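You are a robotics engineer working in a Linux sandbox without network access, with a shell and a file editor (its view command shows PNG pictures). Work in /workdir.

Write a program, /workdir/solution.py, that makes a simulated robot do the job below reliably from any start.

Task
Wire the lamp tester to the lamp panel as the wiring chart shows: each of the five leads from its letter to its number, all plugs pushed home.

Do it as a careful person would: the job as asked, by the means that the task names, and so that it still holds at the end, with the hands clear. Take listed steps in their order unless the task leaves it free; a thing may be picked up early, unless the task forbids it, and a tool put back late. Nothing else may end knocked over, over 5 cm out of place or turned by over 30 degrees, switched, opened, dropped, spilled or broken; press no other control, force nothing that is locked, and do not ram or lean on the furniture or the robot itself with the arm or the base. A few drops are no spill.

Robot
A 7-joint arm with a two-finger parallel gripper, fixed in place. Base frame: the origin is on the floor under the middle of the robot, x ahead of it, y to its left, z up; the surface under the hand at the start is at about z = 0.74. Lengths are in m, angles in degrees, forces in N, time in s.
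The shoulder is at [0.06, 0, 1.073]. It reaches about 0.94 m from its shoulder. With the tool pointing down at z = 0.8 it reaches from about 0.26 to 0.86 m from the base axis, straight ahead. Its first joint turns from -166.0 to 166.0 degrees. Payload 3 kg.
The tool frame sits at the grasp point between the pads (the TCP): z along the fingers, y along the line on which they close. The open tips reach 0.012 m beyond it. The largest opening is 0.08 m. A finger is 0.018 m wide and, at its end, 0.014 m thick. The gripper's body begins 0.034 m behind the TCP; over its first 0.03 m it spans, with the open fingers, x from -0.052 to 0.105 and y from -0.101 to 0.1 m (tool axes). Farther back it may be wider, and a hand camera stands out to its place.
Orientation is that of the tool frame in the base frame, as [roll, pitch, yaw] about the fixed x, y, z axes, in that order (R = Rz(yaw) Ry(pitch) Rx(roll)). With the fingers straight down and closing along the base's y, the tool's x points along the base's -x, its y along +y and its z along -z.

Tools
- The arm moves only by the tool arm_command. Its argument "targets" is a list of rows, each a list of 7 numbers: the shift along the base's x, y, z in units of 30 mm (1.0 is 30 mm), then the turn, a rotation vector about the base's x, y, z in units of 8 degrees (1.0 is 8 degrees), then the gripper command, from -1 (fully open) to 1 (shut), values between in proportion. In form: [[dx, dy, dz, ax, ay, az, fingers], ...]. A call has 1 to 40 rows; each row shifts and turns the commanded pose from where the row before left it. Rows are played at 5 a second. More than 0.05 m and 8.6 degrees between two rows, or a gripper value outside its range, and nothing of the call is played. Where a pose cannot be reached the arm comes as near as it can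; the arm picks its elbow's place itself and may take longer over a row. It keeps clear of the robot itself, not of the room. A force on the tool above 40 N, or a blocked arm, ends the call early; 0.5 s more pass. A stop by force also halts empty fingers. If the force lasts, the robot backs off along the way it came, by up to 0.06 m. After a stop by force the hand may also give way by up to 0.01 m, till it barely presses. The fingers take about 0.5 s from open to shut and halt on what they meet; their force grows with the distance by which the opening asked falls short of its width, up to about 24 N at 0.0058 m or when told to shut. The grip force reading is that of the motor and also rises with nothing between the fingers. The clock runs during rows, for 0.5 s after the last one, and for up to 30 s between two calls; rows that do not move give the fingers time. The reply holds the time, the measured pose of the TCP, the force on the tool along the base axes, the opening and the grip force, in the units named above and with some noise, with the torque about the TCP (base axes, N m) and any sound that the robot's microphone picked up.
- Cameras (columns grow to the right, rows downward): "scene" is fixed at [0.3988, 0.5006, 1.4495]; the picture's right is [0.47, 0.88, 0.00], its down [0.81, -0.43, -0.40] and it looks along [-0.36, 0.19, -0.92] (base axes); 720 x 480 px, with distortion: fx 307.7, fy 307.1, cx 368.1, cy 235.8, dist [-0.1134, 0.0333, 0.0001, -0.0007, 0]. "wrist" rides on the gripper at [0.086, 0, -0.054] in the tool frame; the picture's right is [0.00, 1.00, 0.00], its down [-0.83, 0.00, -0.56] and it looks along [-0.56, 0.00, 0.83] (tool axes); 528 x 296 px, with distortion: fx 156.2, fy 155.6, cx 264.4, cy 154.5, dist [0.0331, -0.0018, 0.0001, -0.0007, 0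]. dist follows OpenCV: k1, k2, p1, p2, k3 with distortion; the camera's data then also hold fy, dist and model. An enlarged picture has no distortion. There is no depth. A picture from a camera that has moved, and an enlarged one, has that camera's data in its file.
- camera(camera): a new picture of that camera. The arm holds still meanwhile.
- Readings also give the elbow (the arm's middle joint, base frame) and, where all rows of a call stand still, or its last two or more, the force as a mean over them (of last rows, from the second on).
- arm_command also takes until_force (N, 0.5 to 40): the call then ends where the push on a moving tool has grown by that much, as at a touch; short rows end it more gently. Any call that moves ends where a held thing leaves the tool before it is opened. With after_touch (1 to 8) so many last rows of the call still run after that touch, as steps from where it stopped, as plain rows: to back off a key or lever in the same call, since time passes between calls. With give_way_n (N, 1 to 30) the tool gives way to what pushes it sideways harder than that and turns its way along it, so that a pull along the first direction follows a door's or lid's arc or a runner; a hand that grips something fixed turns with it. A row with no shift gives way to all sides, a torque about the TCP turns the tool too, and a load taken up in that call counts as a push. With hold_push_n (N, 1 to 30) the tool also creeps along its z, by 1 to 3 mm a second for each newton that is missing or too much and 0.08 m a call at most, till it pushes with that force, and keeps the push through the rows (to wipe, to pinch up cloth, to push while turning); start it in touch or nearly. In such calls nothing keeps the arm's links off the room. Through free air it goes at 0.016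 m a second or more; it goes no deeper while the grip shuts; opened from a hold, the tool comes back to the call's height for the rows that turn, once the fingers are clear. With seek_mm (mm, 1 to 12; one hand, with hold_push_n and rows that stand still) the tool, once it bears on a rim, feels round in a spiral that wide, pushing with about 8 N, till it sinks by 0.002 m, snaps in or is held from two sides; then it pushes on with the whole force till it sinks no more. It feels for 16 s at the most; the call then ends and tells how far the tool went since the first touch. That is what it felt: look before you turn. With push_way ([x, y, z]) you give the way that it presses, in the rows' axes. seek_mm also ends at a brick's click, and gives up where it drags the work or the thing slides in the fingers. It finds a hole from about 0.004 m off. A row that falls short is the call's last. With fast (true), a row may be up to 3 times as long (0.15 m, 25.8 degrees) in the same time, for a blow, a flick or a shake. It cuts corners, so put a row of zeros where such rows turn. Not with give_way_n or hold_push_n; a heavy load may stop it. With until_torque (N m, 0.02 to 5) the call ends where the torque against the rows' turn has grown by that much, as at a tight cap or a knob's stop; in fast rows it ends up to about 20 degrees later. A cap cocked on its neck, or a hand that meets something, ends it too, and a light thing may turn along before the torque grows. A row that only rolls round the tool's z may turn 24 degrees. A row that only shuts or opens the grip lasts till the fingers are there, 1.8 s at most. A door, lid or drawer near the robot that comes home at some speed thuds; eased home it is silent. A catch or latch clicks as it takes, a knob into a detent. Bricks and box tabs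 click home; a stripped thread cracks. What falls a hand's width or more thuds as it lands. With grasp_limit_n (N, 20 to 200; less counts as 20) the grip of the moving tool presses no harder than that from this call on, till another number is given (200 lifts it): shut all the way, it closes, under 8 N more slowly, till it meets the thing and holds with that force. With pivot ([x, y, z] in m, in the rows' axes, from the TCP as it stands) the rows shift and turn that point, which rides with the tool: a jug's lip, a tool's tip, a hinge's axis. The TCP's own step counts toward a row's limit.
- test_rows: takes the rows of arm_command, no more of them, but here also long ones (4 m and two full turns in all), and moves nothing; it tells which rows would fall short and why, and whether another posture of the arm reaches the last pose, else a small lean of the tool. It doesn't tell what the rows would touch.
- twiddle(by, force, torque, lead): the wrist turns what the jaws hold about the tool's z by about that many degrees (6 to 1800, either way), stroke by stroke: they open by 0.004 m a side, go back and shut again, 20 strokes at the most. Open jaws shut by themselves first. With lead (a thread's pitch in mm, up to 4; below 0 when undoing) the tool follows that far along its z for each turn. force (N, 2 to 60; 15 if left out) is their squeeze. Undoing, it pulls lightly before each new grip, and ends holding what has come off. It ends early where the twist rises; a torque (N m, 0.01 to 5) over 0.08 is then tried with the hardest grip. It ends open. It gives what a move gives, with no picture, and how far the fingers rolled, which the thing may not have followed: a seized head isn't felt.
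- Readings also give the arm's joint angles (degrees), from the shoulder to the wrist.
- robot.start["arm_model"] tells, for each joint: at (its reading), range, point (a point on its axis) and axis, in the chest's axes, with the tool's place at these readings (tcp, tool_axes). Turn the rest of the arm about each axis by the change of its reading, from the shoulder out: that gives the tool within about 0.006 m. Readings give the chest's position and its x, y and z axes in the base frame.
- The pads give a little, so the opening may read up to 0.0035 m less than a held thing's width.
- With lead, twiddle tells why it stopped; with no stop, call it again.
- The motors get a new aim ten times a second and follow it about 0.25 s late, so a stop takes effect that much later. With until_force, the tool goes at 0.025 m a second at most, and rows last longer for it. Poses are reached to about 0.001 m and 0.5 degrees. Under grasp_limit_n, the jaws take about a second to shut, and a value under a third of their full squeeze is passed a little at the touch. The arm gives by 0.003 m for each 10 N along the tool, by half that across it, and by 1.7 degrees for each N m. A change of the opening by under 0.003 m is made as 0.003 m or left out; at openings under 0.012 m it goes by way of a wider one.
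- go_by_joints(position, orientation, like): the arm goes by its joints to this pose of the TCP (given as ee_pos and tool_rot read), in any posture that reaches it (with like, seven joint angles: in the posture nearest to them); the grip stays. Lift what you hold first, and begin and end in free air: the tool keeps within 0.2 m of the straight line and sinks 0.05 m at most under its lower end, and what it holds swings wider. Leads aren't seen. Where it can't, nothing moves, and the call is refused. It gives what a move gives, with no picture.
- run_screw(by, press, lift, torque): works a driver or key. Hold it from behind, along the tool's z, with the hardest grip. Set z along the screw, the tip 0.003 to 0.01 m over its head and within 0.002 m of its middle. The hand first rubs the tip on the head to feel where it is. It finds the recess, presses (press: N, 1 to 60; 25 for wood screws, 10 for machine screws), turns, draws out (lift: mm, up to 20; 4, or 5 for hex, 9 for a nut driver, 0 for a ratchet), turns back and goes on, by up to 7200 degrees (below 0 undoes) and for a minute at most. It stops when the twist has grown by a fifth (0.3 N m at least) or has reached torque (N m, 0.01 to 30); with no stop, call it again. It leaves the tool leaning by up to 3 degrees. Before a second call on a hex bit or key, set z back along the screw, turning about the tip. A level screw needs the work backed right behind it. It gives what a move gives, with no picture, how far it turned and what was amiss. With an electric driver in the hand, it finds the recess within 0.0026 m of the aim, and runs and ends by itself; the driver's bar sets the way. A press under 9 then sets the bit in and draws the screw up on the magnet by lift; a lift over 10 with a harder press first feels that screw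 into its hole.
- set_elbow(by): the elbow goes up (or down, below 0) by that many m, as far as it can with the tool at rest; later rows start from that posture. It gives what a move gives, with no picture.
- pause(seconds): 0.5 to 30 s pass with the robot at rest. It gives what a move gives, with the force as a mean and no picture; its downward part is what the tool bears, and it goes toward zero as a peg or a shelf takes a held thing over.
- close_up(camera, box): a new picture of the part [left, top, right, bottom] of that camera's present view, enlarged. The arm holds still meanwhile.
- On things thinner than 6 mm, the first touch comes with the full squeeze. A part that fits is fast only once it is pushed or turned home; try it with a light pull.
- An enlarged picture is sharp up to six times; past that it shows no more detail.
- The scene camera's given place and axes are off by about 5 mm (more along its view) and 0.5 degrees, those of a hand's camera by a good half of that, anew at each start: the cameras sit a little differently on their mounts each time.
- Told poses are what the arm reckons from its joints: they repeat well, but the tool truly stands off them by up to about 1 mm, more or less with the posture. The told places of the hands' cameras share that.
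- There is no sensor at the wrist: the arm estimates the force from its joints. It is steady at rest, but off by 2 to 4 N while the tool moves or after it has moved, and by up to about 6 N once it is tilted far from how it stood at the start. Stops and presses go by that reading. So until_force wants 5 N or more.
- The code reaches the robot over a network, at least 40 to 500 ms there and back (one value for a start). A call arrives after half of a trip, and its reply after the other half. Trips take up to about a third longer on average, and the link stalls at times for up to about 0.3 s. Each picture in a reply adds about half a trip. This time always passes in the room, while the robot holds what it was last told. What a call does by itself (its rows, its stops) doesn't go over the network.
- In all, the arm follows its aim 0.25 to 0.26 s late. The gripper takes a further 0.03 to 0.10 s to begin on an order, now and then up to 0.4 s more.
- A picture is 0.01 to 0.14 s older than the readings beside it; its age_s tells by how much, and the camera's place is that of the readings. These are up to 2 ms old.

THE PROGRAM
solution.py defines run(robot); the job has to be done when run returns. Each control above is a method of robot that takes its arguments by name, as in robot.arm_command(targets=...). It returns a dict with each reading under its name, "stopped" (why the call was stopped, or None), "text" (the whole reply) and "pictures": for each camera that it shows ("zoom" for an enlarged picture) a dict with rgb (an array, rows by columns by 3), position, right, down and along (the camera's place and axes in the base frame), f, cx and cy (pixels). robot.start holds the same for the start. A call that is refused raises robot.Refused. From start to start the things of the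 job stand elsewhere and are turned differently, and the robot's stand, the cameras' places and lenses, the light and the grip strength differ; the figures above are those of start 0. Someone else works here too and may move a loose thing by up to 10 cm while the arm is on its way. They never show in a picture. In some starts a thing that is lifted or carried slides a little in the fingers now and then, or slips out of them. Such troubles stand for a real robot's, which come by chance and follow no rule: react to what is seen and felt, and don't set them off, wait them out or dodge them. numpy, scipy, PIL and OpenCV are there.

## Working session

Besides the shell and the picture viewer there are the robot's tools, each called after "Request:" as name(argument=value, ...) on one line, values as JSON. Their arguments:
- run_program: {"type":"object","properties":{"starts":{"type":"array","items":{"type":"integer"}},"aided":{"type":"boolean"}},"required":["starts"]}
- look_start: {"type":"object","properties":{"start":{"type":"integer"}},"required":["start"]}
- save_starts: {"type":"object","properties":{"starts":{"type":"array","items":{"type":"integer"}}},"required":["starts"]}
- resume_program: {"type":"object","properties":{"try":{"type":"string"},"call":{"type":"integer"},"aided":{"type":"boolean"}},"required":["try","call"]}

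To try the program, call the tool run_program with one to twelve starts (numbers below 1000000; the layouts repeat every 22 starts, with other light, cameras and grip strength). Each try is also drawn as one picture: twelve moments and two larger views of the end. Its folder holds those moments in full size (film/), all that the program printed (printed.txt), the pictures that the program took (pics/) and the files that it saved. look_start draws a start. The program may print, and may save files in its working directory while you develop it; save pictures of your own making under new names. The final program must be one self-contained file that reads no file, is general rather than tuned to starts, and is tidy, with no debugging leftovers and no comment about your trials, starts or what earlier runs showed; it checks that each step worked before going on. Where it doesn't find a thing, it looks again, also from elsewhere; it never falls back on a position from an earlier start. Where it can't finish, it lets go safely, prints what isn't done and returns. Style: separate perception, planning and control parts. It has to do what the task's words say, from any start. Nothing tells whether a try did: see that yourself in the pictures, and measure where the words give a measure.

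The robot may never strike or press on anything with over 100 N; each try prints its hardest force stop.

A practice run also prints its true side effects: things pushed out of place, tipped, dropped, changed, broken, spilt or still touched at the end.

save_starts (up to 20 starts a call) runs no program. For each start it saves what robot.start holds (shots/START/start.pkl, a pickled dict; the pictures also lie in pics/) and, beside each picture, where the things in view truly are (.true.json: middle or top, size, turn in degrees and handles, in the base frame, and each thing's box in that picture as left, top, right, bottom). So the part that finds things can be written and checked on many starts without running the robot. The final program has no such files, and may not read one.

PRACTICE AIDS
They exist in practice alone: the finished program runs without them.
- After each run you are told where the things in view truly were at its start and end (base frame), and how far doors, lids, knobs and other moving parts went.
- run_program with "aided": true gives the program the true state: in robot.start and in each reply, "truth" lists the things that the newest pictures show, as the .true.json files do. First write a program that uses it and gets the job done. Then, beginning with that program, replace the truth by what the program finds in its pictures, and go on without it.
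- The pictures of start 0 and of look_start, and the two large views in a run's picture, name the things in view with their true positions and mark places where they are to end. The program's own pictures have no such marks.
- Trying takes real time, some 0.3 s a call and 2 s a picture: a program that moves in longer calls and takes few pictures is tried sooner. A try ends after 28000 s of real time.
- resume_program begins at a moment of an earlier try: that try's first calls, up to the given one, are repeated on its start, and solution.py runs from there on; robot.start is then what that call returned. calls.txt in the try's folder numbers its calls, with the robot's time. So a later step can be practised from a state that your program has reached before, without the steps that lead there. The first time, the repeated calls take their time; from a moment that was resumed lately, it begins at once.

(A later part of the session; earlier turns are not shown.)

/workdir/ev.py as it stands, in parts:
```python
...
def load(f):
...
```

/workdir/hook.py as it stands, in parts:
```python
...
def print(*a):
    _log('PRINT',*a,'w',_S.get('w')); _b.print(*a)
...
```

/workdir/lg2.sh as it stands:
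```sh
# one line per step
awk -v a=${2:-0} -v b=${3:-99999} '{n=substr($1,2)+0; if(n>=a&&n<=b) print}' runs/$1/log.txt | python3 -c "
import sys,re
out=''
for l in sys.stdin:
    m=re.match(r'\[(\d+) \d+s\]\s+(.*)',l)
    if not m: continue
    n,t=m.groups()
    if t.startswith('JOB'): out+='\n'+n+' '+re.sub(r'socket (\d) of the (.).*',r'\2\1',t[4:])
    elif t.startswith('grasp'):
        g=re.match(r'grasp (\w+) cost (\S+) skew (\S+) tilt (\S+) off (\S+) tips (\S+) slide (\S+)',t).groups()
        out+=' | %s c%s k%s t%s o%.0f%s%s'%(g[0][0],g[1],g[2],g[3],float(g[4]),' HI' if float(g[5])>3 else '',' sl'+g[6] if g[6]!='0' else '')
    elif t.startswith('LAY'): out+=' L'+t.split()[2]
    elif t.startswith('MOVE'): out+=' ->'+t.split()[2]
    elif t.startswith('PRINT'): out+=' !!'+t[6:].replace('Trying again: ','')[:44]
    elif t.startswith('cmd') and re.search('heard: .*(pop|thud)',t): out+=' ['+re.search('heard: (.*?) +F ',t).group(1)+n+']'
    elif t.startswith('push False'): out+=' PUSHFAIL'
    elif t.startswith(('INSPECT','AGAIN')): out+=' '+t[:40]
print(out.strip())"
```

```bash
cd /workdir && cat src/70_work.py; cat hook.py
```

```text
LEAST_HOLD = 0.0005


def box_points(middle, *halves):
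    """The corners of a region round a middle point, given by its half edges."""
    points = np.array([middle])
    for half in halves:
        points = np.vstack([points + half, points - half])
    return points


def camera_at(point, heading, tilt, lean=0.0):
    return Pose(point, heading, tilt, lean).placing(CAMERA_PLACE, point)


class Setup:
    """Finds the boxes, measures their sockets and reads the chart."""

    SOCKET_VIEWS = [(0, 0.0, 0.16, 0.12, 0, 62, 0), (0, 0.05, 0.11, 0.15, 25, 40, 0),
                    (0, 0.0, 0.085, 0.12, 0, 36, 0), (1, -0.03, 0.16, 0.12, 0, 62, 0),
                    (1, -0.07, 0.12, 0.15, -15, 40, 15), (1, -0.02, 0.085, 0.12, 0, 36, 0)]

    def __init__(self, arm):
        self.arm = arm

    def room(self):
        boxes, fronts = self.measure(self.find_boxes())
        chart = self.chart(boxes, fronts)
        sockets = [Socket(f"socket {index + 1} of the {name}", Frame.level(box.socket(index), box.heading), colour)
                   for colour, indices in chart.items()
                   for name, box, index in zip(("tester", "panel"), boxes, indices)]
        return Room(boxes, sockets, self.arm.shoulder)

    def panel_guesses(self):
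        """Where the panel may be, by the first pictures and then by looks round the bench."""
        guesses = [find_panel(View(picture)) for picture in self.arm.robot.start["pictures"].values()]
        yield max(guesses, key=lambda guess: guess[1])
        for azimuth in (55.0, 25.0, 80.0, -5.0):
            if self.arm.move(Pose(0.48 * level(azimuth) + 1.08 * UP, azimuth + 90.0, 38.0)):
                yield find_panel(self.arm.look())

    def find_boxes(self):
        for panel, score in self.panel_guesses():
            for out, height in ((0.12, 0.36), (0.06, 0.32)) if score > 0.55 else ():
                middle = panel.centre - 0.11 * panel.right
                self.arm.move(camera_at(middle - out * panel.inward + height * UP, panel.heading, 45.0))
                view = self.arm.look(box_points(middle + 0.05 * UP + 0.04 * panel.inward,
                                                0.36 * panel.right, 0.12 * panel.inward))
                panel = find_panel(view)[0] or panel
                tester = find_tester(view, panel)
                if tester is not None:
                    return [tester, panel]
        raise Trouble("the tester and the panel were not found")

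    def measure(self, boxes):
        """Looks at the sockets from several sides, which also tells how the camera sits."""
        arm = self.arm
        for nudge, steeper in ((0.0, 0.0), (0.015, 6.0), (-0.015, 12.0)):
            sightings, fronts, misfit = [], {}, np.inf
            for number, right, out, up, turn, tilt, lean in self.SOCKET_VIEWS:
                box = boxes[number]
                eye = box.centre + (right + nudge) * box.right - out * box.inward + up * UP
                arm.go(camera_at(eye, box.heading + turn, tilt + steeper, lean))
                view = arm.look(box_points(box.centre + 0.012 * UP, 0.105 * box.right, 0.035 * UP))
                pixels = find_sockets(view, box)
                if len(pixels) >= 3:
                    sightings.append((view.picture, number, pixels))
                    fronts.setdefault(number, view.picture)
                    arm.mount, boxes, misfit = adjust(sightings, boxes)
            if len(sightings) >= 5 and misfit < 0.8:
                return boxes, [View(fronts[number], arm.mount) for number in range(2)]
        raise Trouble("the sockets could not be measured")

    def chart(self, boxes, fronts):
        """For each colour, the indices of its sockets on the tester and on the panel."""
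        labels = [socket_labels(view, box) for view, box in zip(fronts, boxes)]
        box, middle = boxes[0], (boxes[0].centre + boxes[1].centre) / 2
        for right, out, height in ((0.0, 0.08, 0.26), (-0.06, 0.04, 0.30), (0.06, 0.12, 0.22)):
            self.arm.go(camera_at(middle + right * box.right - out * box.inward + height * UP, box.heading, 80.0))
            view = self.arm.look(box_points(middle + 0.26 * box.inward + 0.08 * UP, 0.26 * box.right,
                                            0.13 * UP + 0.07 * box.inward))
            chart = read_chart(view, labels)
            if chart is not None:
                return chart
        raise Trouble("the wiring chart could not be read")


class Wiring:
    """Takes the plugs one by one and pushes them home."""

    SURVEY_SPOTS = [(0.02, 0.17, 0.31, 23.0), (-0.1, 0.16, 0.28, 20.0), (0.13, 0.16, 0.28, 20.0),
                    (0.02, 0.26, 0.24, 45.0)]
    MOST_STEPS, MOST_FAILURES = 80, 14

    def __init__(self, arm, room):
        self.arm, self.room = arm, room
        self.planner = Planner(room)
        self.hue = None
        self.way_down = None
        self.seated = {}
        self.failures = 0

    def run(self):
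        for _ in range(self.MOST_STEPS):
            if self.failures == self.MOST_FAILURES:
                break
            try:
                complete = len(self.room.filled) == len(self.room.sockets)
                if self.arm.heard("pop") or complete:
                    if self.inspect() and complete:
                        return self.look_down(self.room.spot(0.0, 0.17), 0.31, self.room.heading)
                else:
                    self.do_next()
                self.failures = 0
            except (Trouble, self.arm.robot.Refused) as trouble:
                self.failures += 1
                print(f"Trying again: {trouble}.")
                self.let_go()
        raise Trouble("too many steps went wrong")

    # ---- looking

    def travel(self, *poses):
        """Goes to the poses by way of a height that clears the boxes."""
        room = self.room
        above = [room.raised(pose, max(TRAVEL_HEIGHT, pose.position[2] - room.bench))
                 for pose in (self.arm.pose, poses[0])]
        self.arm.go(*above, *poses)

    def look_down(self, point, height, heading, tilt=USUAL_TILT):
        """Brings the camera that high over the point, or as nearly over it as the arm reaches."""
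        upright = camera_at(point + height * UP, max(heading, heading_of(point) + 55.0), tilt)
        target = upright.frame.local(point)
        pose = self.room.leaning(lambda lean: replace(upright, lean=lean).placing(target, point))
        if pose is None:
            raise Trouble("a place to look from is out of reach")
        self.travel(pose)

    def survey(self, right, out, height, tilt):
        """The whole bench in front of the boxes, seen from over that spot."""
        room = self.room
        self.arm.grip(0.02)
        self.look_down(room.spot(right, out), height, room.heading, tilt)
        middle = room.spot(0.02, 0.175, CORD_RADIUS)
        view = self.arm.look(box_points(middle, 0.29 * level(room.heading + 90.0), 0.185 * level(room.heading)))
        bench = BenchMap(view, Sheet.flat(middle, room.heading, 0.62, 0.39, 0.001), room)
        self.hue = bench.hue
        return bench

    def close_look(self, plug):
        """The bench round a plug, seen from right above it, and that plug as it lies now, or None."""
        room = self.room
        heading = room.heading + np.clip(wrap(plug.heading - room.heading), -20.0, 45.0)
        plug = replace(plug, centre=room.spot(room.right(plug.centre), room.out(plug.centre), PLUG_RADIUS + 0.001))
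        self.look_down(plug.centre, 0.191, heading)
        middle = plug.at(-0.01)
        view = self.arm.look(box_points(middle, 0.07 * level(heading), 0.1 * level(heading + 90.0)))
        bench = BenchMap(view, Sheet.flat(middle, heading, 0.22, 0.18, 0.0005), room, self.hue)

        def distance(other):
            return np.linalg.norm(other.centre - plug.centre)
        near = [other for other in bench.plugs(plug.colour) if distance(other) < 0.02]
        return bench, max(near, key=lambda other: other.score - 15.0 * distance(other), default=None)

    def look_at(self, plug):
        return self.arm.look(plug.at(block_corners((-0.034, -0.012, -0.006), (0.034, 0.012, 0.006))))

    def gauge(self, expected, spans, in_hand=False):
        """Measures a plug from near by: how it differs from what is expected, and its colour."""
        view = self.look_at(self.arm.frame.carrying(expected) if in_hand else expected)
        gauge = PlugGauge(view, view.hand[0].carrying(expected) if in_hand else expected)
        terms, score = gauge.fit(spans)
        return terms, colour_of(top_colours(view, gauge.moved(terms), 0.002, 0.012)) if score > 0.3 else None

    # ---- one plug from the bench

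    def find_job(self):
        """The view of the bench and the next job. Where that is unsure, or none has worked, it looks from elsewhere."""
        spots, found = self.SURVEY_SPOTS, []
        for n in range(len(spots)):
            bench = self.survey(*spots[(self.failures // 2 + n) % len(spots)])
            job = self.planner.next_job(bench)
            if job is not None and self.planner.trust(job.plug) > 0.65:
                return bench, job
            found += [(bench, job)] if job else []
        if not found:
            raise Trouble("no loose plug is in view")
        return max(found, key=lambda sight: self.planner.trust(sight[1].plug))

    def do_next(self):
        """Plugs in one plug, or moves it to where that can be done."""
        bench, job = self.find_job()
        self.planner.attempts.append(job.plug)
        landing = Spots(self.room, bench, job).landing() if job.afresh else None
        grasp, pose = self.pick_up(job, bench) if job.source is None else (self.pull_out(job), None)
        if pose is None:
            self.plug_in(grasp, job.socket, landing)
        else:
            self.move_plug(grasp, pose)

    def pick_up(self, job, bench):
        """Takes hold of the job's lead; gives the grasp, and the pose to leave it in unless it can be plugged in."""
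        near, plug = self.close_look(job.plug)
        if plug is None:
            self.planner.phantoms.append(job.plug)
            if job.plug.score < 0.7 or job.plug.count_in(self.planner.phantoms) < 2:
                raise Trouble(f"the {job.plug.colour} plug is not where it was seen")
        for grasp, pose in self.planner.ways(job, bench, near, plug)[:20]:
            if self.arm.in_reach(self.room.raised(grasp.entry, TRAVEL_HEIGHT), grasp.entry, grasp.pose):
                self.take(grasp)
                if not grasp.on_cord:
                    self.check_alone(grasp)
                return grasp, pose
        raise Trouble(f"there is no way to take the {job.plug.colour} plug")

    def pull_out(self, job):
        """Pulls the job's plug out of the socket that it is in; gives the grasp."""
        socket = job.source
        home = self.home(socket, USUAL_HOLD)
        seated = Grasp(job.plug, home, home, 0.018, socket.plug(), 0.0, 0.0)
        pulled = replace(seated, pose=home.shifted(-0.03 * level(socket.heading)), lying=socket.plug(0.03))
        self.take(seated)
        self.carry(pulled, pulled.pose, stride=0.003)
        self.arm.heard("pop")
        socket.filled = False
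        return pulled

    def take(self, grasp):
        """Comes down on the lead and closes the fingers on it."""
        arm = self.arm
        self.planner.tried.append(grasp.entry)
        arm.grip(grasp.opening)
        self.travel(grasp.entry.shifted(0.02 * UP))
        arm.settle()
        arm.move(grasp.entry, stride=0.004, until_force=8.0)
        if arm.position[2] > grasp.entry.position[2] + 0.002:
            raise Trouble(f"the fingers met something above the {grasp.plug.colour} plug")
        slide = grasp.pose.position - grasp.entry.position
        if slide.any() and not arm.move(arm.pose.shifted(slide), stride=0.004, until_force=8.0):
            raise Trouble(f"the fingers met something beside the {grasp.plug.colour} plug")
        arm.grip(0.0)
        self.check_hold(grasp.plug.colour, grasp.on_cord)

    def check_alone(self, grasp):
        """Makes sure that no other cord lies on the plug between the pads."""
        middle = grasp.lying.local(grasp.pose.position)[0]
        colours = top_colours(self.look_at(grasp.lying), grasp.lying, max(middle - 0.006, -0.012), min(middle + 0.01, 0.012))
        if np.mean([colour_of(rgb) != grasp.plug.colour for rgb in colours]) > 0.18:
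            raise Trouble(f"another cord lies on the {grasp.plug.colour} plug")

    def check_hold(self, colour, on_cord=False):
        least, most = (LEAST_HOLD, 0.0085) if on_cord else (0.0098, 0.0132)
        if not least < self.arm.width < most:
            raise Trouble(f"the {colour} lead is not held properly")

    def carry(self, grasp, *poses, stride=0.015):
        moved = self.arm.move(*poses, stride=stride, turn=5.0)
        self.check_hold(grasp.plug.colour, grasp.on_cord)
        if not moved:
            raise Trouble(f"the {grasp.plug.colour} lead could not be carried")

    def lift(self, grasp, height):
        """The poses that draw the plug back from under what lies ahead of it, and raise it."""
        room = self.room
        start = grasp.pose.shifted(0.004 * UP)
        drawn = start.shifted(0.006 * UP - grasp.draw * level(heading_of(grasp.lying.axes[:, 0])))
        if not room.free(drawn, 0.012):
            drawn = start
        drawn = drawn.shifted(level(room.heading) * min(room.out(drawn.position) - 0.075, 0.0))
        self.way_down = room.raised(drawn, min(start.position[2] - room.bench, 0.023))
        return start, drawn, room.raised(drawn, height)

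    def move_plug(self, grasp, pose):
        room = self.room
        height = grasp.pose.position[2] - room.bench + (0.016 if grasp.on_cord else 0.025)
        self.carry(grasp, *self.lift(grasp, height), room.raised(pose, height), pose.shifted(0.008 * UP))
        self.arm.move(pose, stride=0.004, until_force=8.0)
        self.release(0.0)

    def lay_afresh(self, grasp, landing):
        """Lifts the lead till it hangs free, lets its far plug down at the landing and lays the cord from there.

        It rises nose up and close to the boxes, so that plugged cords that lie over it slip off.
        The far plug comes down slowly, which stills its swing.
        """
        room = self.room
        right, over = room.right(grasp.pose.position), landing.at([0.02, -0.01, 0.0])
        self.carry(grasp, *self.lift(grasp, CARRY_HEIGHT), room.aloft(room.spot(right, 0.1), 0.11, grasp.pose.tilt),
                   room.aloft(room.spot(right, 0.075), 0.135, 70.0), room.aloft(room.spot(right, 0.055), 0.18))
        self.carry(grasp, room.aloft(room.spot(right, 0.055), HANG_HEIGHT + 0.07))
        self.carry(grasp, room.aloft(over, HANG_HEIGHT + 0.06), room.aloft(over, HANG_HEIGHT + 0.015))
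        self.carry(grasp, room.aloft(over, HANG_HEIGHT - 0.012), stride=0.0015)
        self.carry(grasp, room.aloft(landing.at([-LAY_RUN - 0.03, 0.0, 0.0]), HANG_HEIGHT - LAY_RUN))

    def plug_in(self, grasp, socket, landing):
        arm, room = self.arm, self.room
        held = grasp.held
        held = replace(held, origin=held.origin + arm.axes.T @ UP * (grasp.pose.position[2] - arm.position[2]))
        inward = level(socket.heading)
        above = self.home(socket, held).shifted(-0.05 * inward + (CARRY_HEIGHT - SOCKET_HEIGHT) * UP)
        if landing is None:
            self.carry(grasp, *self.lift(grasp, above.position[2] - room.bench), above)
        else:
            self.lay_afresh(grasp, landing)
            self.carry(grasp, above.shifted(0.06 * UP - 0.05 * inward), above)
        for attempt in range(3):
            held = self.measure_held(held, socket.colour)
            if self.insert(socket, held, feel=attempt > 0):
                break
            self.carry(grasp, arm.pose.shifted(-0.03 * inward), above)
        else:
            raise Trouble(f"the plug does not go into {socket.name}")
        socket.filled = True
        self.seated.pop(socket, None)
        self.planner.forget(socket.colour)
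        self.release(0.004)
        self.see_home(socket)

    # ---- at a socket

    def home(self, socket, held):
        pose = self.room.plugging(socket, held)
        if pose is None:
            raise Trouble(f"{socket.name} is out of reach")
        return pose

    def measure_held(self, held, colour):
        """Where the plug truly is in the fingers. Height and pitch are seen less sharply than the rest."""
        terms, seen = self.gauge(held, (0.009, 0.0015, 0.006, 16.0, 2.0), in_hand=True)
        if seen != colour:
            raise Trouble(f"what the fingers hold is not a {colour} plug")
        ahead, _, up, pitch, _ = terms
        up = up + 0.001 if abs(up + 0.0015) > 0.0012 else -0.0005
        return held.carrying(PlugGauge.change(np.array([ahead, 0.0, up, pitch * (abs(pitch) > 1.5), 0.0])))

    def insert(self, socket, held, feel):
        """Brings the pin before the socket and pushes; tells whether it snapped in."""
        arm = self.arm
        home, inward = self.home(socket, held), level(socket.heading)
        before = home.shifted(-0.017 * inward)
        arm.go(self.room.raised(before, arm.pose.position[2] - self.room.bench), before, stride=0.012)
        arm.settle()
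        arm.heard("snap")
        if feel:
            arm.move(home.shifted(-0.006 * inward), stride=0.0012, until_force=6.0)
            arm.send([arm.row()] * 3, hold_push_n=22.0, seek_mm=4.0, push_way=inward.tolist())
            arm.take_over([home])
        else:
            self.push(home, inward)
        self.check_hold(socket.colour)
        return arm.heard("snap")

    def push(self, home, inward):
        if self.arm.move(home.shifted(OVERTRAVEL * inward), stride=0.0012, until_force=26.0):
            self.arm.ease()

    def release(self, back):
        arm = self.arm
        self.way_down = None
        arm.grip(0.02)
        arm.go(arm.pose.shifted(0.02 * UP - back * level(self.room.heading)), stride=0.01)

    def gap(self, socket):
        """How far the plug in a socket stands short of home; None where there is none."""
        self.look_down(socket.mouth.at([-0.03, 0.0, 0.0]), 0.158, socket.heading)
        terms, seen = self.gauge(socket.plug(0.003), (0.005, 0.002, 0.004, 3.0, 2.0))
        return 0.003 - terms[0] if seen == socket.colour else None

    def see_home(self, socket):
        """Looks at a plug in its socket and pushes it again if it has come back; tells whether all was well."""
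        for attempt in range(3):
            gap = self.gap(socket)
            socket.filled = gap is not None
            if gap is None:
                return False
            if gap < min(self.seated.get(socket, np.inf) + 0.0006, 0.0015):
                self.seated.setdefault(socket, gap)
                return attempt == 0
            self.push_again(socket, gap)
        return False

    def push_again(self, socket, gap):
        arm = self.arm
        home, inward = self.home(socket, USUAL_HOLD), level(socket.heading)
        pose = home.shifted(-gap * inward)
        self.seated.pop(socket, None)
        arm.grip(0.02)
        self.travel(pose.shifted(0.02 * UP))
        arm.settle()
        if arm.move(pose, stride=0.004, until_force=8.0):
            arm.grip(0.0)
            socket.filled = arm.width > 0.008
            self.push(home, inward)
        self.release(0.004)

    def inspect(self):
        """Looks at all the plugs that should be in; tells whether all was well."""
        sockets = sorted(self.room.filled, key=lambda socket: self.room.right(socket.mouth.origin))
        return all([self.see_home(socket) for socket in sockets])

    def let_go(self):
        """Lays down what the fingers still hold, and raises the hand clear."""
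        arm, room = self.arm, self.room
        if self.way_down is not None and arm.width > LEAST_HOLD:
            clear = arm.pose.shifted(level(room.heading) * min(room.out(arm.position) - 0.075, 0.0))
            height = max(clear.position[2], self.way_down.position[2] + 0.02) - room.bench
            arm.move(clear, room.raised(clear, height), room.raised(self.way_down, height), stride=0.015, turn=5.0)
            arm.move(room.raised(arm.pose, self.way_down.position[2] - room.bench), stride=0.005, until_force=8.0)
        self.way_down = None
        arm.grip(0.022)
        if not arm.move(room.raised(arm.pose, max(TRAVEL_HEIGHT, arm.position[2] - room.bench)), stride=0.015):
            arm.move(replace(arm.pose, position=room.spot(0.0, 0.17, 0.2)), stride=0.015)


def run(robot):
    arm, room = Arm(robot), None
    try:
        room = Setup(arm).room()
        Wiring(arm, room).run()
        print("All five leads are plugged in as the chart shows.")
    except (Trouble, robot.Refused) as trouble:
        missing = [socket.name for socket in room.sockets if not socket.filled] if room else ["all sockets"]
        print(f"Not done: {trouble}. Without a plug: {', '.join(missing) or 'none, but not all are seen home'}.")


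# ---------------- development logging ----------------
from collections import Counter
import pickle as _pk, time as _time, builtins as _b
np.set_printoptions(suppress=True,precision=1,linewidth=200)
_D={'gauge':[],'maps':[],'misc':[]}; _S={}
def _log(*a):
    arm=_S.get('arm'); n=_S.get('n',0)
    with open('log.txt','a') as f: _b.print(f"[{n} {arm.reply['clock'] if arm else 0:.0f}s]",*a,file=f)
def print(*a):
    _log('PRINT',*a,'w',_S.get('w')); _b.print(*a)
def _wrap(owner,name,after=None,before=None):
    f=owner[name] if isinstance(owner,dict) else getattr(owner,name)
    def g(*a,**k):
        if before: before(*a,**k)
        r=f(*a,**k)
        if after: after(r,*a,**k)
        return r
    if isinstance(owner,dict): owner[name]=g
    else: setattr(owner,name,g)
class _R:
    def __init__(s,r): s._r=r
    def __getattr__(s,k):
        v=getattr(s._r,k)
        if k in('start','Refused'): return v
        def g(**kw):
            _S['n']=_S.get('n',0)+1; r=v(**kw)
            if r.get('truth'): _S['truth']=r['truth']
            if k=='arm_command' and (r['stopped'] or r.get('heard') or 'out of reach' in r['text']):
                _log('   cmd',{a:b for a,b in kw.items() if a!='targets'},'stop:',(r['stopped'] or '')[:70 if '40 N' not in (r['stopped'] or '') else 400],'heard:',r.get('heard'),'REACH' if 'out of reach' in r['text'] else '','F',r['ft_force'],'w',r['width'])
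            return r
        return g
def _sd(p):
    r=_S['room']; return f"({r.right(p)*1000+113:.0f},{r.out(p)*1000:.0f})"
def _pl(p): return f"{p.colour}{_sd(p.centre)}h{wrap(p.heading-135):.0f}s{p.score:.2f}"
def _true(colour,centre):
    T=[t for t in _S.get('truth',[]) if t['name']==colour+' plug']
    return min(T,key=lambda t:np.linalg.norm(t['centre']-centre)) if T else None
def _gr(g): return f"{'CORD' if g.on_cord else 'body'} cost {g.cost:.2f} skew {wrap(g.pose.heading-g.plug.heading):.0f} tilt {g.pose.tilt:.0f} off {(g.pose.position-g.plug.centre)@level(g.plug.heading)*1000:.1f} tips {(g.pose.position[2]-pad_drop(g.pose.tilt)-_S['room'].bench)*1000:.1f}"
def _map(m,plugs,tag):
    im=np.clip(m.rgb,0,255).astype(np.uint8).copy()
    for p in plugs:
        c=m.sheet.cells(p.at(np.array([-.014,.014,.024,.014,-.014]),np.array([-.006,-.006,0,.006,.006])))
        cv2.polylines(im,[np.round(c*16).astype(np.int32)],True,(255,0,255),1,cv2.LINE_AA,4)
    cv2.imwrite(f"{tag}{_S['n']:03d}.png",im[:,:,::-1])
_wrap(Arm,'__init__',lambda r,s,*a:_S.update(arm=s))
_wrap(Room,'__init__',lambda r,s,*a:(_S.update(room=s),_D.update(boxes=[(b.centre,b.heading) for b in s.boxes],mount=_S['arm'].mount),_log('boxes',[(b.centre*1000,round(b.heading,2)) for b in s.boxes],_S['arm'].mount*1000)))
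_wrap(globals(),'read_chart',lambda r,v,l:(_D['misc'].append(('chart',v.picture)),_log('chart',r)))
_wrap(globals(),'socket_labels',lambda r,v,b:_D['misc'].append(('front',v.picture)))
_wrap(BenchMap,'__init__',lambda r,s,v,sh,room,*a:_D['maps'].append((_S['n'],v.picture,(v.hand[0].origin,v.hand[0].axes,v.hand[1]),(sh.middle,sh.right,sh.up,sh.half,sh.cell),[k.filled for k in room.sockets],s.hue,_S.get('truth'))))
def _job(r,pl,bench,*a):
    P=[p for c in COLOURS for p in bench.plugs(c)]; _map(bench,P,'s')
    _log('SURVEY',' '.join(_pl(p).replace(p.colour,p.colour[0]) for p in P))
    if r: _log('JOB',_pl(r.plug)+('PULL' if r.source else ''),r.socket.name)
_wrap(Planner,'next_job',_job)
def _close(r,s,plug,*a):
    if r[1] is None: _map(r[0],[],'c'); _log(' close None'); return
    _map(r[0],[r[1]],'c'); t=_true(plug.colour,r[1].centre)
    _log(' close',_pl(r[1]),t and (Frame.level(r[1].centre,r[1].heading).local(t['centre'])*1000,round((t['yaw']-r[1].heading)%180-90),t['tilt']))
_wrap(Wiring,'close_look',_close)
_wrap(Wiring,'take',lambda r,s,g:_log(' took w',s.arm.width,'off',(s.arm.position-g.pose.position)*1000,'F',s.arm.force),lambda s,g:_log(' grasp',_gr(g),'slide %.0f'%(np.linalg.norm(g.entry.position-g.pose.position)*1000),'draw',g.draw))
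_wrap(Wiring,'check_hold',before=lambda s,*a:_S.update(w=s.arm.width))
_wrap(globals(),'top_colours',lambda r,v,p,b,f:b<0.001 and _log(' alone',Counter(colour_of(x)[0] for x in r).most_common(3)))
_wrap(Wiring,'move_plug',before=lambda s,g,p:_log(' MOVE to',_sd(p.frame.at(g.held.origin)),'turn',round(p.heading-g.pose.heading)))
def _fit(r,s,spans):
    pl=s.moved(r[0]); c=colour_of(top_colours(s.view,pl,.002,.012)); t=_true(c,pl.origin)
    _D['gauge'].append((_S['n'],s.view.picture,s.expected.origin,s.expected.axes,spans,r,t))
    _log(' gauge',r[0]*[1e3,1e3,1e3,1,1],round(r[1],2),c,'truth',t and (s.expected.local(t['centre'])*1000,round((t['yaw']-135)%180-90),t['tilt']))
_wrap(PlugGauge,'fit',_fit)
def _push(r,s,sock,held,**k):
    _log(' push',r,'lean',s.arm.pose.lean,'plug-home',sock.plug().local(s.arm.frame.at(held.origin))*1000,'w',s.arm.width,'F',s.arm.force)
_wrap(Wiring,'insert',_push)
_wrap(Wiring,'push_again',lambda r,s,k,g:_log(' AGAIN',k.name,g,k.filled))
_wrap(Wiring,'inspect',lambda r,s:_log('INSPECT',r))
_run=run
def run(robot):
    t=_time.time()
    try: _run(_R(robot))
    finally:
        _pk.dump(_D,open('D.pkl','wb')); _log('END real',round(_time.time()-t))
        if 'room' in _S: _b.print('filled',sum(k.filled for k in _S['room'].sockets),'calls',_S['n'],'real',round(_time.time()-t))
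def _film(tag):
    if _S.get('film',0)>0:
        r=_S["arm"].robot.camera(camera="scene"); cv2.imwrite(f"f{_S['n']:03d}.png",r['pictures']['scene']['rgb'][:,:,::-1])
        _log('  film',_sd(_S['arm'].position),round(_S['arm'].position[2]-.74,3),[(t['name'][0],_sd(np.array(t['centre'])),round(t['centre'][2]-.74,3)) for t in _S.get('truth',[]) if t['name']==tag+' plug'])
_wrap(Wiring,'lay_afresh',before=lambda s,g,l:(_log(' LAY to',_sd(l.origin)),_S.update(film=FILM)),after=lambda *a:_S.update(film=0))
_wrap(Wiring,'carry',lambda r,s,g,*a,**k:_film(g.plug.colour))
FILM=0
FORCE=set()
def _force(pl,bench,filled):
    if filled.colour in FORCE:
        FORCE.discard(filled.colour); pl.attempts+=[Plug(filled.colour,np.zeros(3),0.0)]*3
_wrap(Planner,'second_end',before=_force)
```

```bash
cd /workdir && ls runs | tail -30 && d=$(ls -d runs/029* | head -1) && ls $d | head -40 && cat lg3.sh ed.py && python3 -c "import pyflakes" ; awk 'length>120' lib.py | wc -l; python3 --version
```

```text
025_start72
025_start73
025_start74
025_start75
025_start80
025_start82
025_start84
025_start86
026_start53
026_start82
026_start84
027_start74
027_start82
027_start84
028_start68
028_start74
028_start82
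028_start84
029_start66
029_start70
029_start71
029_start76
029_start77
029_start78
029_start79
029_start81
029_start83
029_start85
029_start87
029_start89
D.pkl
c031.png
c073.png
c091.png
c109.png
c147.png
c175.png
c205.png
c232.png
c266.png
c292.png
c325.png
c354.png
c389.png
calls.txt
film
film.png
log.txt
pics
printed.txt
s028.png
s061.png
s064.png
s067.png
s070.png
s079.png
s082.png
s085.png
s088.png
s097.png
s100.png
s103.png
s106.png
s115.png
s144.png
s172.png
s202.png
s229.png
s263.png
s289.png
# only the steps that are out of the ordinary
for r in runs/$1*; do b=$(basename $r); echo "== $b $(sh lg2.sh $b | wc -l) steps; far plugs at d: $(sh lg2.sh $b | grep -v PULL | grep -oP '^\d+ \w+\(-?\d+,\K\d+(?=\)h\S+ t\d)' | tr '\n' ' ')"; sh lg2.sh $b | sed 's/INSPECT True !!All five.*//' | grep -vP '^\d+ \S+ [tp]\d \| b c0\.[0-4]\d k\S+ t\d+ o\S+( sl\d+)?( L\S+)? *$' | cut -c1-230 | head -${2:-16}; done
def sub(path,old,new):
    path='/workdir/'+path
    s=open(path).read(); assert s.count(old)==1,(path,s.count(old),old); open(path,'w').write(s.replace(old,new))
def between(path,a,b,new):
    path='/workdir/'+path
    s=open(path).read(); i=s.index(a); j=s.index(b,i) if b else len(s); open(path,'w').write(s[:i]+new+s[j:])
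7
Python 3.13.15Traceback (most recent call last):
  File "<string>", line 1, in <module>
    import pyflakes
ModuleNotFoundError: No module named 'pyflakes'
```

```bash
cd /workdir && cat runs/029_start66/printed.txt | cut -c1-300; tail -3 runs/029_start66/calls.txt; python3 - <<'E'
import pickle,glob,numpy as np
from collections import defaultdict
mv=defaultdict(list)
n=0
for f in sorted(glob.glob('runs/02*/D.pkl')):
    try: D=pickle.load(open(f,'rb'))
    except Exception as e: continue
    T=[m[-1] for m in D['maps'] if m[-1]]
    if not T: continue
    n+=1
    pos=defaultdict(list)
    for t in T:
        for o in t:
            if 'plug' in o['name'] : continue
            c=o.get('centre',o.get('top'))
            if c is not None: pos[o['name']].append(c)
    for k,v in pos.items():
        v=np.array(v); mv[k].append((round(float(np.linalg.norm(v-v[0],axis=1).max()),3),f.split('/')[1]))
print(n)
for k,v in mv.items(): print(k,len(v),sorted(v)[-3:])
E
```

```text
Trying again: the red plug is not where it was seen.
Trying again: the red plug is not where it was seen.
Trying again: there is no way to take the red plug.
All five leads are plugged in as the chart shows.
filled 10 calls 439 real 1401
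437 796.4 s arm_command
438 796.5 s close_up
439 799.6 s arm_command
63
green lead 63 [(0.401, '023_start51'), (0.453, '028_start68'), (0.783, '021_start16')]
white lead 63 [(0.246, '023_start49'), (0.332, '023_start60'), (0.753, '021_start16')]
red lead 63 [(0.237, '022_start29'), (0.259, '021_start20'), (0.341, '021_start16')]
blue lead 63 [(0.185, '025_start69'), (0.206, '023_start45'), (0.207, '021_start21')]
yellow lead 63 [(0.308, '028_start74'), (0.31, '023_start48'), (0.32, '025_start74')]
brake washer 63 [(0.0, '029_start85'), (0.0, '029_start87'), (0.0, '029_start89')]
wiring chart 47 [(0.0, '029_start85'), (0.0, '029_start87'), (0.0, '029_start89')]
large thumb nut 48 [(0.0, '029_start85'), (0.0, '029_start87'), (0.0, '029_start89')]
guard film roll 60 [(0.0, '029_start85'), (0.0, '029_start87'), (0.0, '029_start89')]
red end cap 2 [(0.0, '023_start62'), (0.0, '025_start80')]
```

```bash
cd /workdir && python3 - <<'E'
import pickle,glob,numpy as np
D=pickle.load(open('runs/029_start66/D.pkl','rb'))
T=[m[-1] for m in D['maps'] if m[-1]]
names=set()
for t in T:
    for o in t:
        if o['name'] not in names:
            names.add(o['name']); print(str(o)[:260])
print(D['boxes'])
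E
python3 - <<'E'
import json,glob
f=sorted(glob.glob('/workdir/shots/*/*scene*.true.json')+glob.glob('/workdir/shots/*/pics/*scene*.true.json'))[0]
j=json.load(open(f)); print(f)
for o in (j if isinstance(j,list) else j.get('things',j)): print(str(o)[:200])
E
```

```text
{'name': 'green lead', 'centre': [0.232, 0.332, 0.743], 'corners': [[0.283, 0.261, 0.742], [0.304, 0.281, 0.742], [0.176, 0.42, 0.746], [0.147, 0.393, 0.746]], 'top_z': 0.746}
{'name': 'green plug', 'centre': [0.131, 0.408, 0.746], 'size': [0.012, 0.012, 0.048], 'yaw': -135.0, 'tilt': 90, 'foot_top_z': [0.74, 0.752]}
{'name': 'white lead', 'centre': [0.312, 0.333, 0.743], 'corners': [[0.363, 0.261, 0.742], [0.288, 0.436, 0.746], [0.24, 0.412, 0.746], [0.336, 0.249, 0.742]], 'top_z': 0.746}
{'name': 'white plug', 'centre': [0.229, 0.43, 0.746], 'size': [0.012, 0.012, 0.048], 'yaw': -149.0, 'tilt': 90, 'foot_top_z': [0.74, 0.752]}
{'name': 'red lead', 'centre': [0.298, 0.432, 0.743], 'corners': [[0.349, 0.36, 0.742], [0.271, 0.534, 0.746], [0.232, 0.515, 0.746], [0.32, 0.345, 0.742]], 'top_z': 0.746}
{'name': 'red plug', 'centre': [0.222, 0.534, 0.746], 'size': [0.012, 0.012, 0.048], 'yaw': -153.0, 'tilt': 90, 'foot_top_z': [0.74, 0.752]}
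{'name': 'blue lead', 'centre': [0.443, 0.532, 0.743], 'corners': [[0.498, 0.462, 0.742], [0.518, 0.49, 0.742], [0.377, 0.614, 0.746], [0.349, 0.581, 0.746]], 'top_z': 0.746}
{'name': 'blue plug', 'centre': [0.332, 0.594, 0.746], 'size': [0.012, 0.012, 0.048], 'yaw': -130.0, 'tilt': 90, 'foot_top_z': [0.74, 0.752]}
{'name': 'yellow lead', 'centre': [0.53, 0.599, 0.743], 'corners': [[0.599, 0.547, 0.742], [0.464, 0.689, 0.746], [0.45, 0.647, 0.746], [0.574, 0.524, 0.742]], 'top_z': 0.746}
{'name': 'yellow plug', 'centre': [0.429, 0.655, 0.746], 'size': [0.012, 0.012, 0.048], 'yaw': -109.0, 'tilt': 90, 'foot_top_z': [0.74, 0.752]}
{'name': 'brake washer', 'centre': [0.559, 0.707, 0.744], 'size': [0.04, 0.04, 0.008], 'yaw': 45.0, 'tilt': 0, 'foot_top_z': [0.74, 0.748]}
{'name': 'wiring chart', 'centre': [0.065, 0.788, 0.873], 'size': [0.42, 0.193, 0.265], 'yaw': 50.0, 'tilt': 0, 'foot_top_z': [0.74, 1.005]}
{'name': 'guard film roll', 'centre': [0.654, 0.64, 0.755], 'size': [0.104, 0.104, 0.03], 'yaw': 45.0, 'tilt': 0, 'foot_top_z': [0.74, 0.77]}
{'name': 'large thumb nut', 'centre': [0.509, 0.757, 0.747], 'size': [0.03, 0.03, 0.014], 'yaw': -135.0, 'tilt': 0, 'foot_top_z': [0.74, 0.754]}
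[(array([0.16039889, 0.52076143, 0.77919107]), np.float64(134.9997412969351)), (array([0.32029411, 0.68034647, 0.77928671]), np.float64(135.0325412863001))]
/workdir/shots/0/pics/000_scene.true.json
{'name': 'green lead', 'centre': [0.232, 0.332, 0.743], 'corners': [[0.283, 0.261, 0.742], [0.304, 0.281, 0.742], [0.176, 0.42, 0.746], [0.147, 0.393, 0.746]], 'top_z': 0.746, 'box': [241, 291, 294, 3
{'name': 'green plug', 'centre': [0.131, 0.408, 0.746], 'size': [0.012, 0.012, 0.048], 'yaw': -135.0, 'tilt': 90, 'foot_top_z': [0.74, 0.752], 'box': [276, 272, 286, 292]}
{'name': 'green plug', 'centre': [0.163, 0.438, 0.746], 'size': [0.012, 0.012, 0.048], 'yaw': -144.0, 'tilt': 90, 'foot_top_z': [0.74, 0.752], 'box': [292, 279, 303, 298]}
{'name': 'white lead', 'centre': [0.312, 0.333, 0.743], 'corners': [[0.363, 0.261, 0.742], [0.288, 0.436, 0.746], [0.24, 0.412, 0.746], [0.336, 0.249, 0.742]], 'top_z': 0.746, 'box': [244, 323, 319, 4
{'name': 'white plug', 'centre': [0.229, 0.43, 0.746], 'size': [0.012, 0.012, 0.048], 'yaw': -149.0, 'tilt': 90, 'foot_top_z': [0.74, 0.752], 'box': [299, 306, 313, 324]}
{'name': 'white plug', 'centre': [0.277, 0.455, 0.746], 'size': [0.012, 0.012, 0.048], 'yaw': -151.0, 'tilt': 90, 'foot_top_z': [0.74, 0.752], 'box': [317, 320, 331, 339]}
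{'name': 'red lead', 'centre': [0.298, 0.432, 0.743], 'corners': [[0.349, 0.36, 0.742], [0.271, 0.534, 0.746], [0.232, 0.515, 0.746], [0.32, 0.345, 0.742]], 'top_z': 0.746, 'box': [285, 299, 356, 383]
{'name': 'red plug', 'centre': [0.222, 0.534, 0.746], 'size': [0.012, 0.012, 0.048], 'yaw': -153.0, 'tilt': 90, 'foot_top_z': [0.74, 0.752], 'box': [339, 284, 353, 301]}
{'name': 'red plug', 'centre': [0.261, 0.554, 0.746], 'size': [0.012, 0.012, 0.048], 'yaw': -154.0, 'tilt': 90, 'foot_top_z': [0.74, 0.752], 'box': [355, 294, 368, 312]}
{'name': 'blue lead', 'centre': [0.442, 0.532, 0.743], 'corners': [[0.498, 0.462, 0.742], [0.518, 0.49, 0.742], [0.377, 0.615, 0.746], [0.349, 0.581, 0.746]], 'top_z': 0.746, 'box': [371, 333, 411, 43
{'name': 'blue plug', 'centre': [0.332, 0.594, 0.746], 'size': [0.012, 0.012, 0.048], 'yaw': -130.0, 'tilt': 90, 'foot_top_z': [0.74, 0.752], 'box': [389, 312, 396, 333]}
{'name': 'blue plug', 'centre': [0.36, 0.628, 0.746], 'size': [0.012, 0.012, 0.048], 'yaw': -130.0, 'tilt': 90, 'foot_top_z': [0.74, 0.752], 'box': [408, 316, 416, 338]}
{'name': 'yellow lead', 'centre': [0.53, 0.599, 0.743], 'corners': [[0.599, 0.547, 0.742], [0.464, 0.689, 0.746], [0.45, 0.648, 0.746], [0.574, 0.524, 0.742]], 'top_z': 0.746, 'box': [416, 357, 462, 4
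{'name': 'yellow plug', 'centre': [0.429, 0.655, 0.746], 'size': [0.012, 0.012, 0.048], 'yaw': -109.0, 'tilt': 90, 'foot_top_z': [0.74, 0.752], 'box': [434, 339, 443, 361]}
{'name': 'yellow plug', 'centre': [0.443, 0.696, 0.746], 'size': [0.012, 0.012, 0.048], 'yaw': -109.0, 'tilt': 90, 'foot_top_z': [0.74, 0.752], 'box': [453, 335, 462, 358]}
{'name': 'wiring chart', 'centre': [0.065, 0.788, 0.873], 'size': [0.42, 0.193, 0.265], 'yaw': 50.0, 'tilt': 0, 'foot_top_z': [0.74, 1.005], 'box': [320, 90, 534, 246]}
```

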